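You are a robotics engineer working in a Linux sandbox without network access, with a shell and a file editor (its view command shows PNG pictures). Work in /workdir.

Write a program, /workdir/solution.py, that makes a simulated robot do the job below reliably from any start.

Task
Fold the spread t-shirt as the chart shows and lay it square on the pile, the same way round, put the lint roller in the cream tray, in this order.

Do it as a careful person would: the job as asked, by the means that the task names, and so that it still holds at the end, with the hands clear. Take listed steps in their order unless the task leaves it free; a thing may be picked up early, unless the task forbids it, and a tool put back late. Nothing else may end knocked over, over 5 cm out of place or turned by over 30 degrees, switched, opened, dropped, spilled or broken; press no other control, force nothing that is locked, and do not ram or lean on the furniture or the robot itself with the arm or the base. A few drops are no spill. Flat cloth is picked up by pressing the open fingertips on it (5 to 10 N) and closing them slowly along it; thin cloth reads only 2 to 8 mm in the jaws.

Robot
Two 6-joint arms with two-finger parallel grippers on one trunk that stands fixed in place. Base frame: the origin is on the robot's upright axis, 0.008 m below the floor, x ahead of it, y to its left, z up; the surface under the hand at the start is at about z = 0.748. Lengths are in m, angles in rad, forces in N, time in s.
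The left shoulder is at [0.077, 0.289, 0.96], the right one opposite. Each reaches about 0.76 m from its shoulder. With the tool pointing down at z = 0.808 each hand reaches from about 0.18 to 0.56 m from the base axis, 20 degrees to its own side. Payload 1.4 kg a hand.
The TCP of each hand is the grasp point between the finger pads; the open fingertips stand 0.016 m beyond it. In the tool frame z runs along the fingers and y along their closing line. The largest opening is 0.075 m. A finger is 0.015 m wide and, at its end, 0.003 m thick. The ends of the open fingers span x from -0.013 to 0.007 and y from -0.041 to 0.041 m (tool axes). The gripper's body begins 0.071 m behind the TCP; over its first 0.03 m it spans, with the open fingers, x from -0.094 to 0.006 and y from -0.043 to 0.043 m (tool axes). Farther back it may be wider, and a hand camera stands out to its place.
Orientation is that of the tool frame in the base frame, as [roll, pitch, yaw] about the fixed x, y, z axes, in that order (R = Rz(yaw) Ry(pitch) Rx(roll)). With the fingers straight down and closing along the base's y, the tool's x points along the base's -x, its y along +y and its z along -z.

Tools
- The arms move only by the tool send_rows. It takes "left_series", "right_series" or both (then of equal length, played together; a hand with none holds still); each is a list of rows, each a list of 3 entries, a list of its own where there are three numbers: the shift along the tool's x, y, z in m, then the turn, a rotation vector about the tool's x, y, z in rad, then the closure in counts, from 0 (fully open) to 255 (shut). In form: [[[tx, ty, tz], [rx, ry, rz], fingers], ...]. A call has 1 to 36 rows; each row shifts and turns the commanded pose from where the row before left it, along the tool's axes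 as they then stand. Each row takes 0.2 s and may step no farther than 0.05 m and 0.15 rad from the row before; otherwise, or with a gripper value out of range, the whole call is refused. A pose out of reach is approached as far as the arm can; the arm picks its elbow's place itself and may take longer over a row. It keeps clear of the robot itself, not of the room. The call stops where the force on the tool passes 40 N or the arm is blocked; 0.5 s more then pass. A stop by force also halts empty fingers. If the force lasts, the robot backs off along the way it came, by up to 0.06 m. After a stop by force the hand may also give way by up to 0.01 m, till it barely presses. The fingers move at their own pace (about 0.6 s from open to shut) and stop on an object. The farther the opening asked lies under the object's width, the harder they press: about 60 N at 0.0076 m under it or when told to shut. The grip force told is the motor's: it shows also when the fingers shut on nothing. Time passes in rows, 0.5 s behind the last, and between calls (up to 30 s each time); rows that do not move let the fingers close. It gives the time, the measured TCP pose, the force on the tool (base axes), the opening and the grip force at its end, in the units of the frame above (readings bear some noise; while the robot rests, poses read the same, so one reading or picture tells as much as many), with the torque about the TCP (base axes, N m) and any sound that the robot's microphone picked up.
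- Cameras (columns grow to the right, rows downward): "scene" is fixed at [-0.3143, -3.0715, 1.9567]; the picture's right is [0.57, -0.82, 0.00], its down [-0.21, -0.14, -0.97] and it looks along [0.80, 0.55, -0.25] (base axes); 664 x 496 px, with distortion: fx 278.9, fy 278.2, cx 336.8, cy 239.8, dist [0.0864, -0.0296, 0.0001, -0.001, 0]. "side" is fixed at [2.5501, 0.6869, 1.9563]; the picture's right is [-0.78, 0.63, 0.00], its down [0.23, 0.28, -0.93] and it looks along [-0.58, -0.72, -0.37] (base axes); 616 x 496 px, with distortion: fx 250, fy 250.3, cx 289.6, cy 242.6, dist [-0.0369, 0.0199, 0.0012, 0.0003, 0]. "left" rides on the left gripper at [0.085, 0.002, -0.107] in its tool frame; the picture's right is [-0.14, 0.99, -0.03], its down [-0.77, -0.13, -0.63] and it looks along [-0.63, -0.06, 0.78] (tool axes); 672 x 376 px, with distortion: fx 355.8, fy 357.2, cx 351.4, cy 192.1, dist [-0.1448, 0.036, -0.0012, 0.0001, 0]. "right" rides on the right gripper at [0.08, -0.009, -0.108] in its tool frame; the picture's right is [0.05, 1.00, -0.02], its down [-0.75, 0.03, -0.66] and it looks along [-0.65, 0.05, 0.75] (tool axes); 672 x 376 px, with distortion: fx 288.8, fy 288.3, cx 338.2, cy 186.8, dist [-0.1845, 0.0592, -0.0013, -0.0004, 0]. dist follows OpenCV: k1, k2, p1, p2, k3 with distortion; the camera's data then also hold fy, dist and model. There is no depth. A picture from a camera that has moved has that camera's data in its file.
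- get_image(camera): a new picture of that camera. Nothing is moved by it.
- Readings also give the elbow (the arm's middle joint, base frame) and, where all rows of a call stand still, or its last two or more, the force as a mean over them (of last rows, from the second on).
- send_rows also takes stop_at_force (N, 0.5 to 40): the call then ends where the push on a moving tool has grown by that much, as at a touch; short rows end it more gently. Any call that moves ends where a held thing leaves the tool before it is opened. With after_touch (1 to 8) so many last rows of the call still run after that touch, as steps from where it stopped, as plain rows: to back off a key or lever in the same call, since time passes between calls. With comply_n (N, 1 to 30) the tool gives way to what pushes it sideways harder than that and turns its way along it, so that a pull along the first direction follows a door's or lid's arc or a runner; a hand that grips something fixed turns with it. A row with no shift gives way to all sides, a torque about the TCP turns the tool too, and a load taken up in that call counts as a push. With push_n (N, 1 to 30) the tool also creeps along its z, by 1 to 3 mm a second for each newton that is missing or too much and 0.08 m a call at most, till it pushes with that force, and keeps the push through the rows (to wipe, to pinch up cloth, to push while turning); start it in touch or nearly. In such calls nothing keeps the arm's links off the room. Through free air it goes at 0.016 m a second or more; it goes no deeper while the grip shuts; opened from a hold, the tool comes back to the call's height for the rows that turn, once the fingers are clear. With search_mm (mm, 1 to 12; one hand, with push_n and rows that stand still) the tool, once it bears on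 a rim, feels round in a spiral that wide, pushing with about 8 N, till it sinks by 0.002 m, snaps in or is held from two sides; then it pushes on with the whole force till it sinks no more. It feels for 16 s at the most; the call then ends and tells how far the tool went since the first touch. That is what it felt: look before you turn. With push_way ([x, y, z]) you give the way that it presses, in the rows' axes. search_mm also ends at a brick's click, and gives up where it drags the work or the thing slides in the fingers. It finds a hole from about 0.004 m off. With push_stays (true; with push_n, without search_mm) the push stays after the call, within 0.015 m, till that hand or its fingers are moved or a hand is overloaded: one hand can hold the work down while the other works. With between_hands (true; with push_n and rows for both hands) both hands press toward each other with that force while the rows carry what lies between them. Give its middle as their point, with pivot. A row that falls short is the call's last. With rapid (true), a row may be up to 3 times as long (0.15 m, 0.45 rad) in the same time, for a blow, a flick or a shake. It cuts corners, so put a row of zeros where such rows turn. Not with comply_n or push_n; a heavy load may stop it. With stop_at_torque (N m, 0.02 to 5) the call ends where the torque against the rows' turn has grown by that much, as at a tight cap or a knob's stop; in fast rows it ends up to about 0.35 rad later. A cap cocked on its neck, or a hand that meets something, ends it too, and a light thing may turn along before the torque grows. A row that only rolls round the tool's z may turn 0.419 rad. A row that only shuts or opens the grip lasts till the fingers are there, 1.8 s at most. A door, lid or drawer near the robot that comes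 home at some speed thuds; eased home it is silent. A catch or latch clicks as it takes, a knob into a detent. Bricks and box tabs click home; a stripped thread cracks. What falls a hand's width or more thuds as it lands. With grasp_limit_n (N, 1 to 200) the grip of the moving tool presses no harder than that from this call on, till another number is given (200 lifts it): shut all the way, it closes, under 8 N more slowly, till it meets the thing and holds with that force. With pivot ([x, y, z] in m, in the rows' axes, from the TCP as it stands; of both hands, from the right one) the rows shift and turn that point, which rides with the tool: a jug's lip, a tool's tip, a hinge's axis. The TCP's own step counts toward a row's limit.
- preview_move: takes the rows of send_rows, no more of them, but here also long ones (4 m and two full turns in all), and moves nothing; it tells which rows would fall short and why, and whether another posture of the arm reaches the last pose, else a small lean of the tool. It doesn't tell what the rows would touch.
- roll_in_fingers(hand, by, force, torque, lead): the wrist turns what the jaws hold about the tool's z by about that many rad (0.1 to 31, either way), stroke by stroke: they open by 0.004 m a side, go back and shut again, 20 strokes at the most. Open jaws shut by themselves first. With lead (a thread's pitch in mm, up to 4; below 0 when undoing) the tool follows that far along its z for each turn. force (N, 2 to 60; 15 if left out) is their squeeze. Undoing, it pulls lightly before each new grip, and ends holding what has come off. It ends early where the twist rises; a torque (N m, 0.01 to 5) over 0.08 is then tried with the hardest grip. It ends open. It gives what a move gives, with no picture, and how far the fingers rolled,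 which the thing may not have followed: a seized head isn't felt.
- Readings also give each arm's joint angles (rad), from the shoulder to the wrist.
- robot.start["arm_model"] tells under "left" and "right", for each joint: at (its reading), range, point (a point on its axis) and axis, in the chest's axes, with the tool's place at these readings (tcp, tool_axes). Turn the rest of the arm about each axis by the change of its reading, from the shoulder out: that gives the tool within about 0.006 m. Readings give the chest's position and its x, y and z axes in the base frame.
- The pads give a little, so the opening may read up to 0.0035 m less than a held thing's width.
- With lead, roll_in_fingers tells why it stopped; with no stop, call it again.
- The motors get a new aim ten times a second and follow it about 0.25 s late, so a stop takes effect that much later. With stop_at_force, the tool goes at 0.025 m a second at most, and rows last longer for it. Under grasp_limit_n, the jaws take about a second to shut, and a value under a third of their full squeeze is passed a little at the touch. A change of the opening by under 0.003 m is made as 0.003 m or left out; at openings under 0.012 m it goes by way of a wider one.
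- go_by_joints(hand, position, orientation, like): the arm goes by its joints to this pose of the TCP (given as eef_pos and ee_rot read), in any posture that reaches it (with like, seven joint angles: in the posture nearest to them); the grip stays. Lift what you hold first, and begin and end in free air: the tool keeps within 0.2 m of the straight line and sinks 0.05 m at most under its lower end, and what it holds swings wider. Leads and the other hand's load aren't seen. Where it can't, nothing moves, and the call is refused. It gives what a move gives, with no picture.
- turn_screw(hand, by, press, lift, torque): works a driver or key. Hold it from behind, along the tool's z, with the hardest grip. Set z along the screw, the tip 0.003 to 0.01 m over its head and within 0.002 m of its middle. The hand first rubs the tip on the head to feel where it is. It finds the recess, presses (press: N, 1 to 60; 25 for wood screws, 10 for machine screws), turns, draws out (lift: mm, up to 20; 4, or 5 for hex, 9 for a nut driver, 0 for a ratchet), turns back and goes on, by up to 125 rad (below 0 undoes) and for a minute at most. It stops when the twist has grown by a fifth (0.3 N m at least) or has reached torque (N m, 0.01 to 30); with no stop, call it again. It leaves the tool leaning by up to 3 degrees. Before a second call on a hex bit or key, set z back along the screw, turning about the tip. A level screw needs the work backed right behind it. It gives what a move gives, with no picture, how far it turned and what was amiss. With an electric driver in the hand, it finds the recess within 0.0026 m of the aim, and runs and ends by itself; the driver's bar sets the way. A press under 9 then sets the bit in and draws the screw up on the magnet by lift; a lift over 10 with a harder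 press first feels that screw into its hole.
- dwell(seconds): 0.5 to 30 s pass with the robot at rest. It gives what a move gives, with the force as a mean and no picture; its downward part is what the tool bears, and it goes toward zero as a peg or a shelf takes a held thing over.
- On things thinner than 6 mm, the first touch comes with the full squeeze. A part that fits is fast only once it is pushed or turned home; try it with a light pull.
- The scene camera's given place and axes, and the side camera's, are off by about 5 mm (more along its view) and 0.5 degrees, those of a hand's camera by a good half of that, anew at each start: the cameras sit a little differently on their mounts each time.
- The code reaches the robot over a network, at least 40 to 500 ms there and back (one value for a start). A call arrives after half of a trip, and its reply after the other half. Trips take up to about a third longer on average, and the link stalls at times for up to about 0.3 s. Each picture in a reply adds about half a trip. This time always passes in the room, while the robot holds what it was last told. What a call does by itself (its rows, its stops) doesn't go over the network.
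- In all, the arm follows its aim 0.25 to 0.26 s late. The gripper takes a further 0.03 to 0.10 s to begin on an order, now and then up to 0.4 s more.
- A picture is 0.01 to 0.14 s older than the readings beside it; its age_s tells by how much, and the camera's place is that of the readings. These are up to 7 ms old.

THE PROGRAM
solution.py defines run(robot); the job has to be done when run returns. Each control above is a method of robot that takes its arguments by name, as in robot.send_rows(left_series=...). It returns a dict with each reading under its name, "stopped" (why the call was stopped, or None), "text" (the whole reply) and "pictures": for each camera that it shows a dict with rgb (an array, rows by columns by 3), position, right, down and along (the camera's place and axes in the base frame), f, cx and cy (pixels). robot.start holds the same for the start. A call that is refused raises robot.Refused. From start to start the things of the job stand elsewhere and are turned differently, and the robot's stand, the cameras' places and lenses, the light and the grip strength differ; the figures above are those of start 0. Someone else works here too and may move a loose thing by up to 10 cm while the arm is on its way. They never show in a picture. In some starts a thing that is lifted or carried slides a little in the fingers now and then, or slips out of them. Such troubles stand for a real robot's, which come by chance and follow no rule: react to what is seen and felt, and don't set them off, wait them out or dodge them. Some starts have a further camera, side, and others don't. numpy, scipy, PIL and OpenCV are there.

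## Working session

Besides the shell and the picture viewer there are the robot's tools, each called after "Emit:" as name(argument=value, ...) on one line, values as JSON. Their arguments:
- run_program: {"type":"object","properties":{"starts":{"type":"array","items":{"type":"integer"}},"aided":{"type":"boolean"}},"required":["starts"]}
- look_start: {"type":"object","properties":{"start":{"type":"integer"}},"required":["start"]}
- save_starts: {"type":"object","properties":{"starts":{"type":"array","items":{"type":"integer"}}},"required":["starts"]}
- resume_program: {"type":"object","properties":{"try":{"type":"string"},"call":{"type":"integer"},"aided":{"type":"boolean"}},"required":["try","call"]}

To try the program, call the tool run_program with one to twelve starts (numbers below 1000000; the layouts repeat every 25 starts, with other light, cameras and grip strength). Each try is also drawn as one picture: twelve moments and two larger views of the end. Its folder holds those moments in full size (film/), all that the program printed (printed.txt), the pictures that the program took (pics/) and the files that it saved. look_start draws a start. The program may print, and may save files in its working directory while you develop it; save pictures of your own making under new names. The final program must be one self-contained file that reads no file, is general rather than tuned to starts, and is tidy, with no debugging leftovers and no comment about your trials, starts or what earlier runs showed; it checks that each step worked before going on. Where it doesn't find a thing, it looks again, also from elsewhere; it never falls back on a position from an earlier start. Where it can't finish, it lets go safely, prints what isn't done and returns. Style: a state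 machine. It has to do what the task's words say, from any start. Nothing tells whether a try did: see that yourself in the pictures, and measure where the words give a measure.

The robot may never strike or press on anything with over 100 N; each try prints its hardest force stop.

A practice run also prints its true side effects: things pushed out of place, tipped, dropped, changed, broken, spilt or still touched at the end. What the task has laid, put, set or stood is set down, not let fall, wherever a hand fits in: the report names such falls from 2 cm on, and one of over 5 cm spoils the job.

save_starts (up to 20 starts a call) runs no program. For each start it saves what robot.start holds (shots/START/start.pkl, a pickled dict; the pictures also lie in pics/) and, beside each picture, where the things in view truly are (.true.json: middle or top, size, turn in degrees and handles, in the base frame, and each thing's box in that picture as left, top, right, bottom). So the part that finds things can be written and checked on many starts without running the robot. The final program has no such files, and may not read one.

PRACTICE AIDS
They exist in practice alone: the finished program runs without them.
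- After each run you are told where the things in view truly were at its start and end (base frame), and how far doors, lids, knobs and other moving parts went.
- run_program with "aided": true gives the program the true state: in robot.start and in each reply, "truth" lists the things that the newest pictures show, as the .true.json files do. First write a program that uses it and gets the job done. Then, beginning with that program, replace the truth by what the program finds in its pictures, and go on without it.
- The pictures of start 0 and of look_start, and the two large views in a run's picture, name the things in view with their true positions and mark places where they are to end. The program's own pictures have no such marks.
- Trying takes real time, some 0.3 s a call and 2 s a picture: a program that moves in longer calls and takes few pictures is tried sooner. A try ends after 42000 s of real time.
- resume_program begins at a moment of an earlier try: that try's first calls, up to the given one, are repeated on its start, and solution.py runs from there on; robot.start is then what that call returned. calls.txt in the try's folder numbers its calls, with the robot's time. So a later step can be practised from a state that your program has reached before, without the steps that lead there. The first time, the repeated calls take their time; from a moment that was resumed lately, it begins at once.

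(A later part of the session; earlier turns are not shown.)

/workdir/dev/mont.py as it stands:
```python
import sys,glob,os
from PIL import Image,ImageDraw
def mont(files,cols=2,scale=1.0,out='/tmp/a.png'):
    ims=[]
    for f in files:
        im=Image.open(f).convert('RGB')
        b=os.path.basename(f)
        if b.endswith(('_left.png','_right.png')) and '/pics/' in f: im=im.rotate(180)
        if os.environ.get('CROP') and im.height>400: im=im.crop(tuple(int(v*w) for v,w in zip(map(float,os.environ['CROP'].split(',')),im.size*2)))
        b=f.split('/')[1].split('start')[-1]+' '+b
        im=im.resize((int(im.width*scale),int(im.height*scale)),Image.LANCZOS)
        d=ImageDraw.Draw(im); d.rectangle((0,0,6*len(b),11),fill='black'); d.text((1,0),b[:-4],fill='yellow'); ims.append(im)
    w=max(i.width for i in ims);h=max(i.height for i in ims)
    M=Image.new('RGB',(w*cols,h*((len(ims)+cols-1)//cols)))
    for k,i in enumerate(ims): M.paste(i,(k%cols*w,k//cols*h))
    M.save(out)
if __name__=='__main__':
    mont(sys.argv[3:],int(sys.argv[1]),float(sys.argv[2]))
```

```bash
cd /workdir; cat src/d_top.py src/e_rig.py
```

```text
# ---------------------------------------------------------------- finding cloth

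def teal(view):
    """The pixels that show the shirts' cloth."""
    red, green, blue = cv2.split(cv2.GaussianBlur(view.rgb.astype(np.float32), (0, 0), 0.8))
    return (green - red > 0.1 * (green + red) + 3) & (blue - red > 0.03 * (blue + red))


def cloth(view):
    """The pixels of the shirts with their prints."""
    plain = teal(view) & view.clear
    return ndimage.binary_fill_holes(cv2.morphologyEx(plain.astype(np.uint8), cv2.MORPH_CLOSE, disc(4)))


def folded(view):
    """The pixels of folded shirts, whose print may run over their edge."""
    plain = cv2.morphologyEx(view.painted(cloth).astype(np.uint8), cv2.MORPH_OPEN, disc(1))
    for contour in cv2.findContours(plain, cv2.RETR_EXTERNAL, cv2.CHAIN_APPROX_SIMPLE)[0]:
        cv2.fillConvexPoly(plain, cv2.convexHull(contour), 1)
    return plain


def motif(view):
    """The pixels of the orange glass that is printed on the shirts' chest."""
    red, green, blue = cv2.split(view.rgb.astype(np.float32))
    return (view.painted(folded) > 0) & (red > 1.2 * green) & (red > 1.6 * blue)


def scarlet(view):
    """The pixels of the lint roller's red handle."""
    red, green, blue = cv2.split(cv2.GaussianBlur(view.rgb.astype(np.float32), (0, 0), 0.8))
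    plain = (red > 1.8 * green + 5) & (red > 1.55 * blue) & (view.painted(cloth) == 0)
    return cv2.morphologyEx(plain.astype(np.uint8), cv2.MORPH_CLOSE, disc(3))


def ridge(view):
    """The pixels of thin bright lines, such as the tray's rim."""
    grey = np.log(cv2.GaussianBlur(view.rgb.min(2).astype(np.float32), (0, 0), 0.9) + 20)
    lettering = cv2.dilate(cv2.morphologyEx(grey, cv2.MORPH_BLACKHAT, disc(3)), disc(7)) > 0.3
    by_cloth = cv2.dilate(view.painted(cloth), disc(5)) > 0
    return (cv2.morphologyEx(grey, cv2.MORPH_TOPHAT, disc(4)) > 0.032) & ~lettering & ~by_cloth


def disc(radius):
    return cv2.getStructuringElement(cv2.MORPH_ELLIPSE, (2 * radius + 1, 2 * radius + 1))


# Half a t-shirt from hem corner to neck: distance from the hem and from the middle.
HEM_CORNER, ARMPIT, CUFF_END, SLEEVE_TIP, SHOULDER, NECK = PATTERN = np.array(
    [(0.0, 0.1665), (0.252, 0.1665), (0.248, 0.204), (0.336, 0.256), (0.402, 0.138), (0.437, 0.057)])
PACKET = (0.228, 0.19)
TRAY = (0.248, 0.087)
ROLLER = (0.18, 0.04)


def mirrored(half):
    """A counter-clockwise outline from its left half."""
    half = np.array(half)
    return np.r_[half * (1, -1), half[::-1]]


def shirt_outline(scale=1.0):
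    """A flat t-shirt, in the frame of its hem's middle."""
    return scale * mirrored([*PATTERN, NECK - (0.008, 0.027)])


def half_folded_outline(at_hem, at_collar):
    """The shirt with its left side folded in at these distances from its middle."""
    ahead, left = shirt_outline().T
    return np.c_[ahead, np.minimum(left, at_hem + (at_collar - at_hem) * ahead / NECK[0])]


def strip_outline(at_hem, at_collar, length):
    """The shirt with both sides folded in to these widths."""
    return mirrored([(0.0, at_hem / 2), (length - 0.018, at_collar / 2), (length, 0.055), (length - 0.008, 0.03)])


def packet_outline(length, width):
    """A folded shirt, about its middle."""
    return mirrored([(0.0, width / 2 - 0.025), (0.015, width / 2 - 0.004), (length - 0.022, width / 2),
                     (length, 0.05)]) - (length / 2, 0)


def handle_outline(scale=1.0):
    """The lint roller's handle, about the middle of the flange between it and the roll."""
    return scale * mirrored([(-0.084, 0.008), (-0.04, 0.0105), (-0.005, 0.009), (-0.004, 0.02), (0.004, 0.02)])


def tray_outline(length, width):
    """The tray's rim, about its middle."""
    return mirrored([(-length / 2, width / 2 - 0.007), (0.007 - length / 2, width / 2),
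                     (length / 2 - 0.007, width / 2), (length / 2, width / 2 - 0.007)])


class TopView:
    """Where pictures show something on one level around a point, as seen from above.

    `share` is the part of the pictures that has to agree; a high one cuts a thick thing's sides away.
    """
    STEP = 0.002
    REACHES = (0.035, 0.025, 0.018, 0.012)    # how far each round of a fit looks for edges

    def __init__(self, views, centre, reach, paint=cloth, share=0.5):
        size = (int(2 * reach / self.STEP) + 1,) * 2
        self.corner, self.z = np.asarray(centre[:2]) - reach, centre[2]
        self.grid = self.corner + self.STEP * np.indices(size).transpose(1, 2, 0)
        points = np.dstack([self.grid, np.full(size, centre[2])])
        votes, weights = np.zeros(size), np.zeros(size)
        for view in views:
            values, visible = view.sample(view.painted(paint), points)
            weight = visible * ((view.p[2] - centre[2]) / np.linalg.norm(points - view.p, axis=2)) ** 5
            votes += weight * values
            weights += weight
        self.seen = weights > 0.004
        self.votes = votes / np.maximum(weights, 1e-9)
        self.value = np.clip(0.5 + (self.votes - share) / (2 * min(share, 1 - share)), 0, 1)
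        self.mask = self.seen & (self.value > 0.5)

    def within(self, corners, margin):
        """The cells in or near a polygon."""
        cells = np.zeros(self.mask.shape, np.uint8)
        cv2.fillPoly(cells, [np.rint((corners - self.corner) / self.STEP).astype(np.int32)[:, ::-1].copy()], 1)
        return cv2.dilate(cells, disc(int(margin / self.STEP))) > 0

    def joined(self, corners):
        """The cells of all patches that reach into a polygon."""
        return ndimage.binary_propagation(self.mask & self.within(corners, 0.0), mask=self.mask)

    def surplus(self, corners, margin):
        """The area that sticks out of a polygon by more than a margin."""
        return (self.joined(corners) & ~self.within(corners, margin)).sum() * self.STEP ** 2

    def confirms(self, corners):
        """The share of a polygon's visible outline that has an edge close by."""
        inside = self.within(corners, 0.0)
        outline = inside & ~ndimage.binary_erosion(inside) & ndimage.binary_erosion(self.seen, disc(3))
        edge = self.mask & ndimage.binary_dilation(self.seen & ~self.mask)
        return (1 + ndimage.binary_dilation(edge, disc(5))[outline].sum()) / (1 + outline.sum())

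    def read(self, image, points):
        cells = np.moveaxis((np.asarray(points) - self.corner) / self.STEP, -1, 0)
        return ndimage.map_coordinates(image.astype(np.float32), cells, order=1)

    def edges(self, points, normals, reach):
        """How far along each outward normal the nearest edge lies; nan where there is none."""
        steps = np.arange(-reach, reach + 1e-9, 0.001)
        rays = points[:, None] + steps[:, None] * normals[:, None]
        inside, seen = self.read(self.value, rays) > 0.5, self.read(self.seen, rays) > 0.999
        crossing = inside[:, :-1] & ~inside[:, 1:] & seen[:, :-1] & seen[:, 1:]
        nearest = np.where(crossing, np.abs(steps[:-1]), np.inf).argmin(1)
        return np.where(crossing.any(1), steps[nearest] + 0.0005, np.nan)

    def edge_near(self, point, normal, reach=0.025):
        """A point moved along a normal onto the edge that is seen there."""
        points = point + np.linspace(-0.012, 0.012, 7)[:, None] * left_of(normal)
        offsets = self.edges(points, np.tile(normal, (7, 1)), reach)
        return point + normal * (np.nanmedian(offsets) if np.isfinite(offsets).sum() > 2 else 0.0)

    def search(self, outline, headings):
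        """The frame in which an outline covers most of what is seen, with nothing around it."""
        grid, cell = self.grid[::3, ::3], 3 * self.STEP
        pictures = [picture[::3, ::3].astype(np.float32) for picture in self.evidence()]
        half = int(np.linalg.norm(outline, axis=1).max() / cell) + 6
        found = []
        for heading in headings:
            inside = np.zeros((2 * half + 1, 2 * half + 1), np.uint8)
            corners = np.rint(Frame((0, 0), heading).at(*outline.T) / cell).astype(np.int32) + half
            cv2.fillPoly(inside, [corners[:, ::-1].copy()], 1)
            score = sum(cv2.filter2D(picture, -1, stencil, borderType=cv2.BORDER_CONSTANT)
                        for picture, stencil in zip(pictures, self.stencils(inside)))
            best = np.unravel_index(score.argmax(), score.shape)
            found.append((score[best], Frame(grid[best], heading)))
        return max(found, key=lambda f: f[0])[1]

    def evidence(self):
        return self.mask, self.seen & ~self.mask

    def stencils(self, inside):
        """What each kind of evidence counts for, in and around an outline."""
        return 2.0 * inside - cv2.dilate(inside, disc(4)), -1.0 * inside

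    def fit(self, shape, sizes, frame, part=lambda ahead, left: True):
        """Draw a shape onto the edges near it. Gives its frame and sizes, and the share of it that fits."""
        corners = shape(*sizes)
        lengths = np.linalg.norm(np.roll(corners, -1, 0) - corners, axis=1)
        starts = np.r_[0, lengths.cumsum()]
        spots = np.interp(np.arange(0.003, starts[-1], 0.006), starts, np.arange(len(starts)))
        side, along = spots.astype(int), spots[:, None] % 1

        def rim(values):
            corners = Frame(values[:2], values[2]).at(*shape(*values[3:]).T)
            run = (np.roll(corners, -1, 0) - corners)[side]
            return corners[side] + along * run, run[:, ::-1] * (1, -1) / (np.linalg.norm(run, axis=1)[:, None] + 1e-9)

        values = first = np.r_[frame.origin, frame.heading, sizes]
        wanted = part(*frame.of(rim(values)[0]).T) & np.ones(len(side), bool)
        for reach in self.REACHES:
            points, normals = rim(values)
            offsets = self.edges(points, normals, reach)
            met = np.isfinite(offsets) & wanted
            goals = points + offsets[:, None] * normals
            values = least_squares(lambda v: np.r_[((rim(v)[0] - goals) * normals).sum(1)[met], 0.05 * (v - first)],
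                                   values, loss="soft_l1", f_scale=0.003).x
        visible = wanted & (self.read(self.seen, points) > 0.999)
        return Frame(values[:2], values[2]), values[3:], met.sum() / max(visible.sum(), 0.6 * wanted.sum())

    def find(self, shape, sizes, heading, spread):
        """Like fit, for a shape that lies anywhere in view at about that heading."""
        return self.fit(shape, sizes, self.search(shape(*sizes), heading + np.arange(-spread, spread + 0.01, 0.08)))


class RimView(TopView):
    """A top view in which a thing shows as a line with nothing beside it."""
    REACHES = (0.015, 0.012, 0.01)

    def evidence(self):
        return [cv2.dilate(self.seen * self.value, disc(2))]

    def stencils(self, inside):
        line = inside - cv2.erode(inside, disc(1))
        beside = cv2.erode(inside, disc(3)) + cv2.dilate(inside, disc(7)) - cv2.dilate(inside, disc(2))
        return [line / line.sum() - 2.2 * beside / beside.sum()]


class Thing(Frame):
    """Something that has been found: its frame, length and width, height, and the share of its outline that shows."""

    def __init__(self, frame, sizes, z, share):
        super().__init__(frame.origin, frame.heading)
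        self.sizes, self.z, self.share = np.array(sizes), z, share


def in_focus(views, near, reach, paint, levels):
    """The top view of the level on which the pictures agree best."""
    return max((TopView(views, at_height(near, z), reach, paint) for z in levels),
               key=lambda top: (top.votes ** 3).sum() / (top.votes.sum() + 1))


def find_pile(views, table, near, reach):
    """The top shirt of the pile, which is the only cloth that stands high above the table."""
    high = TopView(views, at_height(near, table + 0.05), reach, folded, 0.8)
    middle = high.search(0.11 * np.array([way(a) for a in np.arange(0, 6.2, 0.4)]), [0.0]).origin
    printed = in_focus(views, middle, 0.11, motif, table + np.arange(0.03, 0.12, 0.004))
    if printed.mask.sum() < 150:
        raise NotFound("no print shows on top of the pile")
    to_collar = heading_of(middle - np.median(printed.grid[printed.mask], 0))
    top = TopView(views, at_height(middle, printed.z - 0.01), 0.2, folded, 0.8)
    frame, sizes, share = top.find(packet_outline, PACKET, to_collar, 0.56)
    if share < 0.6:
        raise NotFound("the pile's outline isn't clear")
    return Thing(frame, sizes, printed.z, share)


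def find_handle(views, centre, reach):
    """The middle of the lint roller, and the way from its handle to its roll."""
    top = TopView(views, centre, reach, scarlet, 0.3)
    frame, (scale,), share = top.find(handle_outline, [1.0], 0.0, np.pi)
    ahead, left = frame.of(top.grid[top.joined(frame.at(*handle_outline(scale).T))]).T
    if share < 0.6 or len(ahead) < 150 or not 0.05 < np.ptp(ahead) < 0.125 or np.ptp(left) > 0.065:
        raise NotFound("the lint roller isn't to be seen")
    if np.ptp(left[ahead < ahead.min() + 0.015]) > np.ptp(left[ahead > ahead.max() - 0.015]):
        frame = frame.moved(ahead.min() + 0.005, turn=np.pi)
    return Thing(frame, ROLLER, centre[2], share)


def find_roller(views, table, near, reach):
    """The lint roller, also where it lies on something."""
    near = find_handle(views, at_height(near, table + 0.02), reach).at(-0.04)
    z = in_focus(views, near, 0.07, scarlet, table + np.arange(0.012, 0.06, 0.004)).z
    return find_handle(views, at_height(near, max(table + 0.016, z - 0.01)), 0.12)


def find_tray(views, table, near, reach):
    """The middle of the tray, and the way along it."""
    top = RimView(views, at_height(near, table + 0.031), reach, ridge, 0.3)
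    frame, sizes, share = top.find(tray_outline, TRAY, QUARTER, QUARTER)
    if share < 0.3 or (np.abs(sizes - TRAY) > 0.025).any():
        raise NotFound("the tray isn't to be seen")
    return Thing(frame, sizes, top.z, share)


# ---------------------------------------------------------------- moving

class Pose:
    """The fingertips' place, the hand's heading and lean, the opening, and the force to bear down with.

    Heading and lean give way where the arm needs it; with `level`, only so that both fingertips stay level.
    """

    def __init__(self, tip, heading, lean=(0.0, 0.0), gap=0.0, press=0.0, level=0.0):
        self.tip, self.heading, self.lean = np.array(tip, float), heading, np.array(lean, float)
        self.gap, self.press, self.level = gap, press, level

    @classmethod
    def of(cls, tip, R, gap):
        lean = np.arccos(np.clip(-R[2, 2], -1, 1)) * unit(R[:2, 2])
        roll = tool_axes(0.0, lean).T @ R
        return cls(tip, np.arctan2(roll[0, 1], roll[0, 0]), lean, gap)

    @property
    def R(self):
        return tool_axes(self.heading, self.lean)

    def but(self, shift=(0.0, 0.0, 0.0), **changes):
        return Pose(**{**vars(self), "tip": self.tip + shift, **changes})

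    def above(self, z):
        return self.but(max(z - self.tip[2], 0.0) * UP, press=0.0, level=0.0)

    def toward(self, goal, share):
        return Pose(**{name: value + share * (getattr(goal, name) - value) for name, value in vars(self).items()})

    def riding(self, frame, moved):
        """This pose carried along as a frame moves."""
        turn = Frame((0, 0), moved.heading - frame.heading)
        return self.but(tip=at_height(moved.at(*frame.of(self.tip)), self.tip[2]),
                        heading=self.heading + turn.heading, lean=turn.at(*self.lean))


def viewpoint(tip, heading, lean=(0, 0), side=1.0):
    """An open hand's pose from degrees; side -1 mirrors it."""
    return Pose(np.multiply(tip, (1, side, 1)), side * np.radians(heading), np.radians(lean) * (1, side), WIDEST)


def closure(pose):
    return int(round(255 * np.clip(1 - pose.gap / WIDEST, 0, 1)))


FREE_AIR = 0.125    # the fingertips' least height over the table on their way
ARM_GAP = 0.032
READY = {hand: viewpoint((0.3, 0.32, 0.98), 0, side=side) for hand, side in SIDE.items()}


class Rig:
    """Both arms, driven by true fingertip poses."""

    def __init__(self, robot):
        self.robot = robot
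        self.arms = {hand: Arm(robot.start, hand) for hand in HANDS}
        self.table = 0.0
        self.take_goals()

    def take_goals(self):
        """Take the present aims as the poses from which the next move starts."""
        self.goal = {hand: Pose.of(*arm.tip_pose(arm.aim_joints), arm.gap) for hand, arm in self.arms.items()}

    def tip(self, hand):
        arm = self.arms[hand]
        return arm.tip_pose(arm.joints)[0]

    def lag(self, hand):
        """How far the fingertips rest short of their aim, on the level."""
        arm = self.arms[hand]
        return at_height(np.clip(arm.tip_pose(arm.aim_joints)[0] - self.tip(hand), -0.01, 0.01), 0.0)

    def look(self, poses):
        """A picture from each of these hands' poses."""
        self.travel(poses, rest=2)
        return [self.picture(hand) for hand in poses]

    def picture(self, hand):
        return View(self.robot.get_image(camera=hand)["pictures"][hand], self.arms[hand], self.arms[OTHER[hand]])

    def move(self, routes, **pace):
        self.send(self.plan(routes, **pace))

    def travel(self, poses, speed=0.25, rest=0):
        """Go through free air, by the first way on which the arms keep clear."""
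        rise = {hand: self.goal[hand].above(self.table + FREE_AIR) for hand in poses}
        over = {hand: pose.above(self.table + FREE_AIR) for hand, pose in poses.items()}
        aside = {hand: READY[hand].but(gap=pose.gap) for hand, pose in poses.items()}
        detours = [[]] + [[{**rise, hand: over[hand]}] for hand in poses] + [[aside]]
        detours += [[aside, {**aside, hand: over[hand]}] for hand in poses]
        self.send(first_that_works(
            lambda detour: self.plan({hand: [stage[hand] for stage in [rise, *detour, over, poses]] for hand in poses},
                                     speed=speed, spin=1.2, rest=rest, tolerance=0.02), detours))

    def plan(self, routes, speed=0.15, spin=0.6, jaws=0.12, rest=0, tolerance=0.006):
        """Poses and motor angles, row by row, through each hand's list of poses with the hands in step."""
        routes = {hand: [route] if isinstance(route, Pose) else route for hand, route in routes.items()}
        steps = [{hand: self.goal[hand] for hand in routes}]
        for k in range(max(map(len, routes.values()))):
            legs = {hand: (steps[-1][hand], route[min(k, len(route) - 1)]) for hand, route in routes.items()}
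            seconds = max(max(norm(b.tip - a.tip) / speed, abs(b.gap - a.gap) / jaws, abs(b.press - a.press) / 15,
                              norm([b.heading - a.heading, *(b.lean - a.lean)]) / spin) for a, b in legs.values())
            count = int(np.ceil(seconds / ROW_TIME - 1e-3))
            steps += [{hand: a.toward(b, (i + 1) / count) for hand, (a, b) in legs.items()} for i in range(count)]
        for margin in (0.0, 0.01, 0.02, 0.035):
            joints, plan = {hand: arm.aim_joints for hand, arm in self.arms.items()}, []
            for step in steps[1:]:
                joints = self.solve(step, joints, tolerance + margin, margin)
                plan.append({hand: (pose, joints[hand]) for hand, pose in step.items()})
            if not plan or self.allowed(plan):
                break
        return plan + plan[-1:] * rest

    def allowed(self, plan):
        """Whether the robot's own guard lets the arms come as near to its body and each other as a plan has it."""
        series = {}
        for hand in plan[0]:
            arm, fingers = self.arms[hand], closure(plan[-1][hand][0])
            aims = [arm.aim] + [arm.chain(step[hand][1])[:2] for step in plan[::-1 - len(plan) // 36][::-1]]
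            series[hand + "_series"] = [[(R0.T @ (p - p0)).tolist(), rotvec(R0.T @ R).tolist(), fingers]
                                        for (p0, R0), (p, R) in zip(aims, aims[1:])]
        return "would meet" not in self.robot.preview_move(**series)["text"]

    def solve(self, poses, joints, tolerance, margin=0.0, point=(0.0, 0.0, TIP)):
        """Motor angles near these for the poses, with the arms clear of the trunk, the table and each other."""
        bodies = {hand: Body(self.arms[hand], q) for hand, q in joints.items()}
        low, high = np.hstack([(self.arms[hand].low, self.arms[hand].high) for hand in poses])
        q, pace, last = np.hstack([joints[hand] for hand in poses]), 1.0, 0.0
        for _ in range(60):
            terms = [({hand: slopes}, misses) for hand, pose in poses.items() for slopes, misses in
                     [*bodies[hand].wishes(pose, point), *bodies[hand].hindrances(self.table, margin)]]
            if len(bodies) == 2:
                left, right = bodies["left"], bodies["right"]
                i, j, depths, apart = left.overlaps(left.balls, Body.BEYOND_ELBOW, right.balls, right.balls,
                                                    Body.RADII + ARM_GAP + margin)
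                terms.append(({"left": left.slopes(i, apart), "right": right.slopes(j, -apart)}, depths))
            J = np.block([[slopes.get(hand, np.zeros((len(misses), 6))) for hand in poses] for slopes, misses in terms])
            miss = np.hstack([misses for _, misses in terms])
            step = lsq_linear(100 * np.r_[J, 0.005 * np.eye(len(q))], 100 * np.r_[miss, np.zeros(len(q))],
                              (np.maximum(low - q, -0.2), np.minimum(high - q, 0.2)), method="bvls").x
            pace = 0.6 * pace if np.sum(step * last) < 0 else min(1.0, 1.1 * pace)
            last = pace * step
            if np.abs(last).max() < 5e-4:
                break
            q = q + last
            bodies.update({hand: Body(self.arms[hand], part) for hand, part in zip(poses, q.reshape(-1, 6))})
        short = max(norm(poses[hand].tip - bodies[hand].p - bodies[hand].R @ point) for hand in poses)
        if short > tolerance or np.abs(miss).max() > 0.035:
            raise Unreachable(f"the arms can't get to {[np.round(pose.tip, 2).tolist() for pose in poses.values()]}")
        return {hand: body.q for hand, body in bodies.items()}

    def send(self, plan):
        """Play a plan. A step in which the robot's own guard holds an arm back a little is passed over."""
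        while plan:
            rows, steps = [], []
            for k, step in enumerate(plan):
                rows += self.rows_to(step)
                steps += [k] * (len(rows) - len(steps))
                if len(rows) > 30:
                    break
            plan = plan[steps[self.call(rows) - 1] + 1:]

    def rows_to(self, step):
        """Aim at a step of a plan; give the rows that lead there."""
        legs = {}
        for hand, (pose, joints) in step.items():
            arm = self.arms[hand]
            (p0, R0), arm.aim = arm.aim, arm.chain(arm.pressing(joints, pose.press))[:2]
            arm.aim_joints, arm.gap, self.goal[hand] = joints, pose.gap, pose
            legs[hand] = (R0, arm.aim[0] - p0, rotvec(R0.T @ arm.aim[1]), closure(pose))
        parts = 1 + int(max(max(norm(shift) / 0.049, norm(turn) / 0.148) for _, shift, turn, _ in legs.values()))
        return [{hand: [np.round((R0 @ rot(turn * i / parts)).T @ shift / parts, 7).tolist(),
                        np.round(turn / parts, 7).tolist(), fingers]
                 for hand, (R0, shift, turn, fingers) in legs.items()} for i in range(parts)]

    def shut(self, hands, force):
        """Close the jaws slowly till they hold with that force."""
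        for hand in hands:
            self.arms[hand].gap, self.goal[hand] = 0.0, self.goal[hand].but(gap=0.0)
        self.call([{hand: [[0, 0, 0], [0, 0, 0], 255] for hand in hands}], grasp_limit_n=force)

    def call(self, rows, **options):
        """Send rows; give the number of those that were played."""
        hands = list(rows[0])
        reply = self.robot.send_rows(**{hand + "_series": [row[hand] for row in rows] for hand in hands}, **options)
        for arm in self.arms.values():
            arm.read(reply)
        stop, held_back = reply["stopped"], re.search(r"out of reach.*?row (\d+).*?short by ([\d.]+) m", reply["text"])
        if not stop and not held_back:
            return len(rows)
        for hand in hands:
            if not stop:    # how far the aim was cut back isn't told, so it is set to where the hand stands
                with suppress(self.robot.Refused):
                    self.robot.go_by_joints(hand=hand, position=reply[hand + "_eef_pos"],
                                            orientation=reply[hand + "_ee_rot"], like=reply[hand + "_joint angles"])
            self.arms[hand].halt()
        self.take_goals()
        if stop or float(held_back[2]) > 0.035:
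            raise (Slip if "left the tool" in str(stop) else Blocked)(stop or held_back[0])
        return int(held_back[1])
```

```bash
cd /workdir; cat src/f_grip.py; cat dev/e20.py; cat dev/build.sh; cat dev/e22.py; cat dev/lib.py; ls runs/047_start163 | head -80; ls runs/047_start163/pics | tail -40
```

```text
# ---------------------------------------------------------------- handling cloth

IN_SIGHT = (-0.1, 0.0, 0.235)   # the middle of what a hand's camera sees past the fingers, in the tool's axes
THINNEST = 0.0013       # the least opening at which the jaws have a safe hold of cloth
BOTH_LAYERS = 0.00255   # the least opening on a pleat of the shirt's front and back
HALF_SHUT = 0.031


def looking_at(rig, hand, target, heading):
    """A pose from which the hand's camera sees a point from as steeply above as the arm allows."""
    arm = rig.arms[hand]
    start = np.array([heading_of(target[:2] - arm.foot) * np.sign(arm.axes[0, 2]), 0.5, 1.5, 1.0, QUARTER, 0.0])
    joints = rig.solve({hand: Pose(target, heading, -0.2 * way(heading))}, {hand: start}, 0.02, point=IN_SIGHT)
    return Pose.of(*arm.tip_pose(joints[hand]), WIDEST)


def set_down(rig, poses):
    """Bring open fingertips over their places; give the poses that make up for where the soft arms rest."""
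    rig.travel({hand: pose.but(0.04 * UP) for hand, pose in poses.items()}, rest=1)
    return {hand: pose.but(rig.lag(hand)) for hand, pose in poses.items()}


def bear_down(rig, poses, force):
    rig.move({hand: [pose, pose.but(press=force)] for hand, pose in poses.items()}, speed=0.05, tolerance=0.01)


def grip(rig, hands, least, most=0.02, force=CLOTH_GRIP):
    """Shut the jaws; let go again unless each has caught something of the right thickness."""
    rig.shut(hands, force)
    for hand in hands:
        if not least <= rig.arms[hand].opening <= most:
            let_go(rig, hands, 0.06)
            raise Missed(f"the {hand} hand hasn't got a proper hold")


def pinch(rig, hand, pose):
    """Gather both layers of the flat shirt between the open fingertips, opening them wider if that fails."""
    for gap in (pose.gap, pose.gap + 0.008):
        with suppress(Missed):
            bear_down(rig, set_down(rig, {hand: pose.but(gap=gap)}), 10.0)
            return grip(rig, [hand], BOTH_LAYERS)
    bear_down(rig, set_down(rig, {hand: pose.but(gap=pose.gap + 0.016)}), 10.0)
    return grip(rig, [hand], THINNEST)


def take_edge(rig, poses, inward, step=0.0, least=THINNEST):
    """Scoop an edge up against the finger that stands on it at each pose's tip, `step` higher than the other one.

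    Gives the poses in which the edge is held.
    """
    def astride(hand, pose, gap):
        closing = left_of(way(pose.heading))
        closing *= np.sign(closing @ inward[hand])
        return pose.but(at_height(-closing * gap / 2, step / 2), gap=gap, lean=pose.lean + closing * step / gap)

    wide = {hand: astride(hand, pose, pose.gap) for hand, pose in poses.items()}
    down = set_down(rig, wide)
    bear_down(rig, down, 9.0)
    rig.move({hand: astride(hand, pose, HALF_SHUT).but(down[hand].tip - wide[hand].tip, press=9.0)
              for hand, pose in poses.items()}, jaws=0.05, tolerance=0.01)
    grip(rig, poses, least)
    return {hand: pose.but(tip=at_height(rig.tip(hand), pose.tip[2]), gap=0.0) for hand, pose in poses.items()}


def slide(rig, hands, start, goal):
    """Move what lies under these hands from one frame to another."""
    frames = [start.toward(goal, share) for share in np.linspace(0.1, 1, 10)]
    rig.move({hand: [rig.goal[hand].riding(start, frame) for frame in frames] for hand in hands},
             speed=0.11, tolerance=0.01)


def carry(rig, *legs, speed):
    """Move held cloth along these routes, pausing after each. If it slips early on, take it back to where it lay."""
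    done = []
    for routes in legs:
        plan = rig.plan(routes, speed=speed, rest=1, tolerance=0.01)
        try:
            rig.send(plan)
        except Slip:
            away = [sum(norm(pose.tip - rig.tip(hand)) for hand, (pose, _) in step.items()) for step in plan]
            at = int(np.argmin(away))
            late = routes is legs[-1] and len(done) + at > len(plan) / 2
            rig.send(plan[at:] if late else (done + plan[:at + 1])[::-1])
            return
        done += plan


def let_go(rig, hands, gap):
    """Open the jaws, draw the fingers back, and twist them out of any cloth that has caught on them."""
    opened = {hand: rig.goal[hand].but(gap=gap, press=0.0, level=0.0) for hand in hands}
    rig.move(opened, tolerance=0.03)
    back = {hand: pose.but(-0.035 * pose.R[:, 2]) for hand, pose in opened.items()}
    rig.move({hand: [pose.but(rise * UP, heading=pose.heading + twist)
                     for rise, twist in ((0.0, 0.0), (0.003, 0.28), (0.006, -0.28), (0.03, 0.0))]
              for hand, pose in back.items()}, speed=0.1, spin=0.75, tolerance=0.03)


def turning_over(held, end, rise):
    """Poses that swing a held edge over to its end pose like a page."""
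    return [held.toward(end, share).but(tip=held.toward(end, (1 - np.cos(np.pi * share)) / 2).tip
                                        + (rise * np.sin(np.pi * share) + 0.008 * (1 - share)) * UP)
            for share in np.linspace(0, 1, 11)]


def abreast(frame, width, z, lean=0.0, gap=0.0):
    """Both hands' poses on either side of a frame, as they hold the corners of an edge of that width."""
    return {hand: Pose(at_height(frame.at(0.0, side * (width / 2 - 0.028)), z), frame.heading - QUARTER,
                       lean * frame.ahead - side * 0.43 * frame.left, gap, level=float(gap > 0))
            for hand, side in SIDE.items()}


def by_hand(stages):
    """Each hand's route from a list of poses for both."""
    return {hand: [stage[hand] for stage in stages] for hand in stages[0]}


def beside(pile, roller):
    """The lint roller's frame, moved away from the pile till no part of it reaches over that."""
    while (np.abs(pile.of(roller.at(np.linspace(-0.09, 0.1, 9)))) < pile.sizes / 2 + 0.04).all(1).any():
        roller = Frame(roller.origin + 0.004 * unit(roller.origin - pile.origin), roller.heading)
    return roller

def main(robot):
    robot=Spy(robot); instrument(robot); job=Job(robot); rig=job.rig
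    if 'setup' in globals(): setup(robot,job)
    last=[]
    wrap_after(Job,'look_at',lambda r,*a,**k:last.__setitem__(slice(None),r))
    def located(now,self,finder,*a):
        if STATE[0]=='check_stack':
            b=job.pile; keep(robot,'final',drawn(last,at_height(b.origin,b.z+.012),.17,None,[b.at(*packet_outline(*b.sizes).T)],step=.001))
            say(verdict(robot.truth,b.heading),'| seen',np.rint(1e3*np.r_[b.of(now.origin),now.sizes-b.sizes,now.z-b.z]).astype(int).tolist(),round(np.degrees(now.heading-b.heading)))
    wrap_after(Job,'locate',located)
    drive(robot,job,'survey')
    rig.travel(READY); say('open',job.open_tasks)
#!/bin/bash
cd /workdir; cat src/*.py dev/harness.py "$@" > solution.py; python3 -m py_compile solution.py; date
def load(robot):
    """Find the saved state that matches the resumed moment."""
    import glob
    q=np.array(robot.start['left_joint angles'])[Arm.JOINTS]; qr=np.array(robot.start['right_joint angles'])[Arm.JOINTS]
    for f in sorted(glob.glob(f'/workdir/runs/*_start{START}/at*.pkl'),reverse=True):
        d=undump(f); A=d['rig'].arms
        if np.abs(A['left'].joints-q).max()+np.abs(A['right'].joints-qr).max()<.0045 and (not SRC or any(s in f for s in SRC)):
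            robot=Spy(robot,d['n']); d['rig'].robot=robot; say('from',f); return robot,d['job'],f.split('/')[-1][6:-4]
def main(robot):
    robot,job,state=load(robot); instrument(robot); rig=job.rig; job.visits=Counter(job.visits)
    if state=='stack' and rig.arms['left'].gap>0: state='take_packet'
    if 'setup' in globals(): setup(robot,job)
    last=[]
    wrap_after(Job,'look_at',lambda r,*a,**k:last.__setitem__(slice(None),r))
    def located(now,self,finder,*a):
        if STATE[0]=='check_stack':
            b=job.pile; keep(robot,'final',drawn(last,at_height(b.origin,b.z+.012),.17,None,[b.at(*packet_outline(*b.sizes).T)],step=.001))
            say(verdict(robot.truth,b.heading),'| seen',np.rint(1e3*np.r_[b.of(now.origin),now.sizes-b.sizes,now.z-b.z]).astype(int).tolist(),round(np.degrees(now.heading-b.heading)))
    wrap_after(Job,'locate',located)
    drive(robot,job,state,UNTIL)
import glob,os,sys
os.environ['OMP_NUM_THREADS']='1'
os.chdir('/tmp')
for f in sorted(glob.glob('/workdir/src/*.py'))+['/workdir/dev/harness.py']: exec(compile(open(f).read(),f,'exec'))
LOG=sys.stdout
from PIL import Image
np.set_printoptions(suppress=True,precision=3,linewidth=200)
def sheet(ims,cols):
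    ims=list(ims); h=max(i.shape[0] for i in ims); w=max(i.shape[1] for i in ims); M=np.zeros((h*-(-len(ims)//cols),w*cols,3),np.uint8)
    for k,i in enumerate(ims): M[k//cols*h:k//cols*h+i.shape[0],k%cols*w:k%cols*w+i.shape[1]]=i
    Image.fromarray(M).save('/tmp/a.png')
at036_draw_in.pkl
at053_turn_face_down.pkl
at070_inspect.pkl
at078_fold_far_side.pkl
at091_inspect.pkl
at099_fold_hem.pkl
at115_inspect.pkl
at123_swing_round.pkl
at133_take_packet.pkl
at162_stack.pkl
at174_pat_smooth.pkl
at200_check_stack.pkl
at214_take_roller.pkl
at235_take_roller.pkl
at256_take_roller.pkl
at277_take_roller.pkl
calls.txt
film
film.png
log.txt
pics
printed.txt
s036_survey-pack.png
s036_survey-shir.png
s056_turn_face_down-shir.png
s078_inspect-half.png
s099_inspect-stri.png
s123_inspect-pack.png
s144_take_packet-pack.png
s155_take_packet-pack.png
s214_check_stack-pack.png
s214_final.png
s214_take_roller-tray.png
s223_take_roller-hand.png
s223_take_roller-tray.png
s232_take_roller-hand.png
s235_take_roller-hand.png
s244_take_roller-tray.png
s253_take_roller-hand.png
s256_take_roller-hand.png
s265_take_roller-tray.png
s274_take_roller-hand.png
s277_take_roller-hand.png
solution.py
survey.pkl
touch.pkl
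v056_turn_face_down.pkl
v078_inspect.pkl
v099_inspect.pkl
v123_inspect.pkl
v144_take_packet.pkl
v155_take_packet.pkl
v203_check_stack.pkl
v214_check_stack.pkl
v223_take_roller.pkl
v232_take_roller.pkl
v244_take_roller.pkl
v253_take_roller.pkl
v265_take_roller.pkl
v274_take_roller.pkl
259_right.json
259_right.png
262_right.json
262_right.png
265_right.json
265_right.png
269_right.json
269_right.png
272_right.json
272_right.png
275_right.json
275_right.png
278_right.json
278_right.png
281_right.json
281_right.png
285_right.json
285_right.png
288_right.json
288_right.png
291_right.json
291_right.png
294_right.json
294_right.png
297_right.json
297_right.png
301_right.json
301_right.png
304_right.json
304_right.png
307_right.json
307_right.png
310_right.json
310_right.png
313_right.json
313_right.png
316_right.json
316_right.png
320_right.json
320_right.png
```

```bash
cd /workdir; cat dev/harness.py; R=runs/047_start163; tail -90 $R/calls.txt | cut -c1-150 | head -50; python3 dev/mont.py 3 1 $R/s223_take_roller-hand.png $R/s232_take_roller-hand.png $R/s235_take_roller-hand.png $R/pics/275_right.png $R/pics/278_right.png $R/pics/281_right.png
```

```text
import pickle, os, time
LOG=open('log.txt','w')
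def say(*a):
    print(*[np.round(x,4).tolist() if isinstance(x,np.ndarray) else round(float(x),4) if isinstance(x,(float,np.floating)) else x for x in a],file=LOG,flush=True)
class Spy:
    def __init__(s,robot,n=0): s.r=robot; s.start=robot.start; s.n=n; s.Refused=robot.Refused; s.truth=robot.start.get('truth'); s.last=robot.start
    def __getattr__(s,k):
        if k.startswith('__'): raise AttributeError(k)
        def f(**a):
            r=getattr(s.r,k)(**a); s.n+=1
            if k=='preview_move': return r
            if r.get('truth'): s.truth=r['truth']
            if 't' in r:
                s.last=r
                x=[l for l in r['text'].split('\n') if not l.startswith(('t:','left_','right_','chest','head pan','left joints allow','right joints allow'))]
                if x: say('   !! call',s.n,x,{k:float(np.abs([w[:2] for w in v]).max()) for k,v in a.items() if k.endswith('series')})
            return r
        return f
def plain(o,memo):
    if isinstance(o,Spy): return None
    if isinstance(o,dict): return {k:plain(v,memo) for k,v in o.items()}
    if isinstance(o,(list,tuple)): return type(o)(plain(v,memo) for v in o)
    if hasattr(o,'__dict__') and type(o).__name__ in globals():
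        if id(o) not in memo:
            memo[id(o)]=d={'__cls':type(o).__name__}; d.update(plain({k:v for k,v in vars(o).items() if k!='paints'},memo))
        return memo[id(o)]
    return o
def unplain(o,memo):
    if isinstance(o,dict) and '__cls' in o:
        if id(o) not in memo:
            c=globals()[o['__cls']]; memo[id(o)]=x=c.__new__(c); x.__dict__.update({k:unplain(v,memo) for k,v in o.items() if k!='__cls'}); c is View and x.__dict__.update(paints={})
        return memo[id(o)]
    if isinstance(o,dict): return {k:unplain(v,memo) for k,v in o.items()}
    if isinstance(o,(list,tuple)): return type(o)(unplain(v,memo) for v in o)
    return o
def dump(name,o): pickle.dump(plain(o,{}),open(name+'.pkl','wb'))
def undump(path): return unplain(pickle.load(open(path,'rb')),{})
def resume(robot,path):
    d=undump('/workdir/runs/'+path+'.pkl'); robot=Spy(robot,d['n']); d['rig'].robot=robot; d['rig'].free_air=.88; d['rig'].take_goals() if not hasattr(d['rig'].goal['left'],'lean') else 0; [a.low.__setitem__(2,.5) for a in d['rig'].arms.values()]; return robot,d
def shirt_truth(t): return [o for o in t if o['name']=='teal t-shirt'][0]
def snap(robot,cam,name):
    from PIL import Image
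    im=robot.get_image(camera=cam)['pictures'][cam]['rgb']
    Image.fromarray(im[::-1,::-1] if cam in HANDS else im).save(f's{robot.n:03d}_{name}.png')
def run(robot):
    import traceback
    try: main(robot)
    except Exception as e: say('EXC',[(f.name,f.lineno) for f in traceback.extract_tb(e.__traceback__)][1:],repr(e))
def corners(robot):
    t=shirt_truth(robot.truth); return np.array(t['own_corners']+[t['neck']])[:,:2]
def save(robot,name,**k): dump(name,dict(n=robot.n,truth=robot.truth,**k)); say('saved',name,robot.n)
import re
START=int((re.findall(r'start(\d+)',os.getcwd()) or [0])[0])
def brief(robot):
    try: t=shirt_truth(robot.truth); say(t['own_corners'],t['neck'],t['lies_open'],t['top_z'])
    except Exception as e: say([ (t['name'],t) for t in robot.truth if 'shirt' in t['name'] and 'sign' not in t['name']][:1])

def mosaic(views,c,r,step):
    n=int(2*r/step); g=np.array(c[:2])-r+step*np.indices((n,n)).transpose(1,2,0); P=np.dstack([g,np.full((n,n),c[2])]); S=0;Wt=1e-12
    for v in views:
        im,ok=v.sample(v.rgb,P); w=(ok*((v.p[2]-c[2])/np.linalg.norm(P-v.p,axis=2))**24)[...,None]; S=S+w*im; Wt=Wt+w
    return (S/Wt).astype(np.uint8),g
def drawn(views,c,r,top=None,polys=(),marks=(),step=.002):
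    im,g=mosaic(views,c,r,step)
    px=lambda p:np.rint((np.array(p)[...,:2]-g[0,0])/step)[...,::-1].astype(np.int32).copy()
    if top is not None:
        m=(top.read(top.value*top.seen,g)>.5).astype(np.uint8); im[(m-cv2.erode(m,disc(1)))>0]=(0,0,255)
    for p in polys: cv2.polylines(im,[px(p)],True,(255,0,0),1)
    for p in marks: cv2.drawMarker(im,tuple(px(p).tolist()),(255,255,0),0,6)
    return im[::-1,::-1]
def keep(robot,name,im):
    from PIL import Image
    Image.fromarray(np.ascontiguousarray(im)).save(f's{robot.n:03d}_{name}.png')
def grips(rig,name,poses=None): say(name,[(h,rig.arms[h].opening,np.round(1e3*(rig.tip(h)-P.tip),1).tolist()) for h,P in (poses or rig.goal).items()])

def wrap_after(owner,name,after):
    get=(lambda:owner[name]) if isinstance(owner,dict) else (lambda:getattr(owner,name)); f=get()
    def g(*a,**k):
        r=f(*a,**k); after(r,*a,**k); return r
    owner.__setitem__(name,g) if isinstance(owner,dict) else setattr(owner,name,g)
STATE=['']
TOUCH=[]
def instrument(robot):
    def init(r,self,views,centre,reach,*a,**k): DEV[id(self)]=(views,centre,reach)
    DEV={}
    wrap_after(TopView,'__init__',init)
    def fit(r,self,shape,*a,**k):
        F,s,q=r; say(' fit',shape.__name__[:4],F.origin.round(3),round(np.degrees(F.heading)),s.round(3),round(q,2)); V,c,reach=DEV[id(self)]
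        P=F.at(*shape(*s).T); m=(P.min(0)+P.max(0))/2; rr=max(np.ptp(P,axis=0).max()/2+.035,.13)
        keep(robot,STATE[0]+'-'+shape.__name__[:4],drawn(V,at_height(m,c[2]),rr,None,[P],step=rr/170))
    wrap_after(TopView,'fit',fit)
    wrap_after(TopView,'surplus',lambda r,*a:r>1e-4 and say(' surplus',round(r*1e4)))
    shut0=Rig.shut
    def shut(self,hands,f):
        TOUCH.extend((STATE[0],h,self.arms[h].joints,self.arms[h].aim_joints,self.goal[h].tip) for h in hands); dump('touch',TOUCH); shut0(self,hands,f)
        say(' shut',*[f"{h[0]}{1e3*self.arms[h].opening:.1f}{np.round(1e3*(self.tip(h)-self.goal[h].tip)).astype(int).tolist()}" for h in hands])
    Rig.shut=shut
    wrap_after(Job,'look_at',lambda r,self,*a,**k:dump(f'v{robot.n:03d}_{STATE[0]}',dict(views=r,table=self.table,truth=robot.truth)))
    wrap_after(TopView,'confirms',lambda r,*a:say(' confirms',round(r,2)))
    wrap_after(globals(),'carry',lambda r,rig,*legs,**k:say(' end',*[f"{h[0]}{1e3*rig.arms[h].opening:.1f}{np.rint(1e3*(rig.tip(h)-rig.goal[h].tip)).astype(int).tolist()}" for h in legs[0]]))
    wrap_after(Rig,'allowed',lambda r,*a:r or say(' G'))
def drive(robot,job,state,until=None):
    while state and state!=until:
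        STATE[0]=state; job.visits[state]+=1; say(state,robot.n)
        if job.visits[state]>(8 if state=='inspect' else 3): raise Trouble('too often')
        if 'before' in globals(): before(state,job.visits[state])
        try: state=getattr(job,state)()
        except (Trouble,robot.Refused) as e:
            say(' RETRY',repr(e)); job.put_down(); state=FALLBACK[state]
        if STATE[0]=='survey': dump('survey',dict(views=job.overview,table=job.table,truth=robot.start.get('truth'),truth2=robot.truth))
        if state:
            o,job.overview=job.overview,None; dump(f'at{robot.n:03d}_'+state,dict(n=robot.n,job=job,rig=job.rig,truth=robot.truth)); job.overview=o
def verdict(truth,heading):
    t=shirt_truth(truth); P=sorted([o for o in truth if o['name']=='folded teal t-shirt'],key=lambda o:o['top_z'])
    F=Frame(P[-1]['centre'],heading); box=lambda o:(lambda c:np.r_[c.min(0),c.max(0)][[0,2,1,3]])(F.of(np.array(o['corners'])))
    mm=lambda v:np.rint(1e3*np.array(v)).astype(int).tolist()
    b=box(t); return f"near/far/right/left {mm(b-box(P[-1]))} centre {mm(F.of(t['centre']))} neck {mm(F.of(t['neck'])[1]-b[2:].mean())} top {mm(t['top_z']-P[-1]['top_z'])} mean {mm(t['centre'][2]-P[-1]['centre'][2])} n{len(P)}"
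188 346.7 s send_rows
189 347.2 s preview_move
190 349.0 s send_rows
191 349.5 s preview_move
192 353.0 s send_rows
193 353.5 s preview_move
194 355.3 s send_rows
195 355.8 s preview_move
196 359.1 s send_rows
197 359.6 s preview_move
198 361.4 s send_rows
199 361.9 s preview_move
200 365.4 s send_rows
201 365.8 s preview_move
202 368.0 s send_rows
203 368.6 s get_image
204 369.4 s preview_move
205 371.4 s send_rows
206 371.9 s preview_move
207 375.7 s send_rows
208 376.2 s get_image
209 377.0 s preview_move
210 380.4 s send_rows
211 380.9 s get_image
212 381.6 s preview_move
213 385.5 s send_rows
214 386.0 s get_image
215 387.8 s preview_move
216 390.7 s send_rows
217 391.2 s get_image
218 391.9 s preview_move
219 395.7 s send_rows
220 396.2 s get_image
221 396.9 s preview_move
222 400.7 s send_rows
223 401.3 s get_image
224 403.2 s preview_move
225 405.6 s send_rows
226 406.0 s get_image
227 406.9 s preview_move
228 410.6 s send_rows
229 411.1 s get_image
230 411.9 s preview_move
231 415.4 s send_rows
232 415.9 s get_image
233 417.1 s preview_move
234 420.3 s send_rows
235 420.8 s get_image
236 421.7 s preview_move
237 425.6 s send_rows
```

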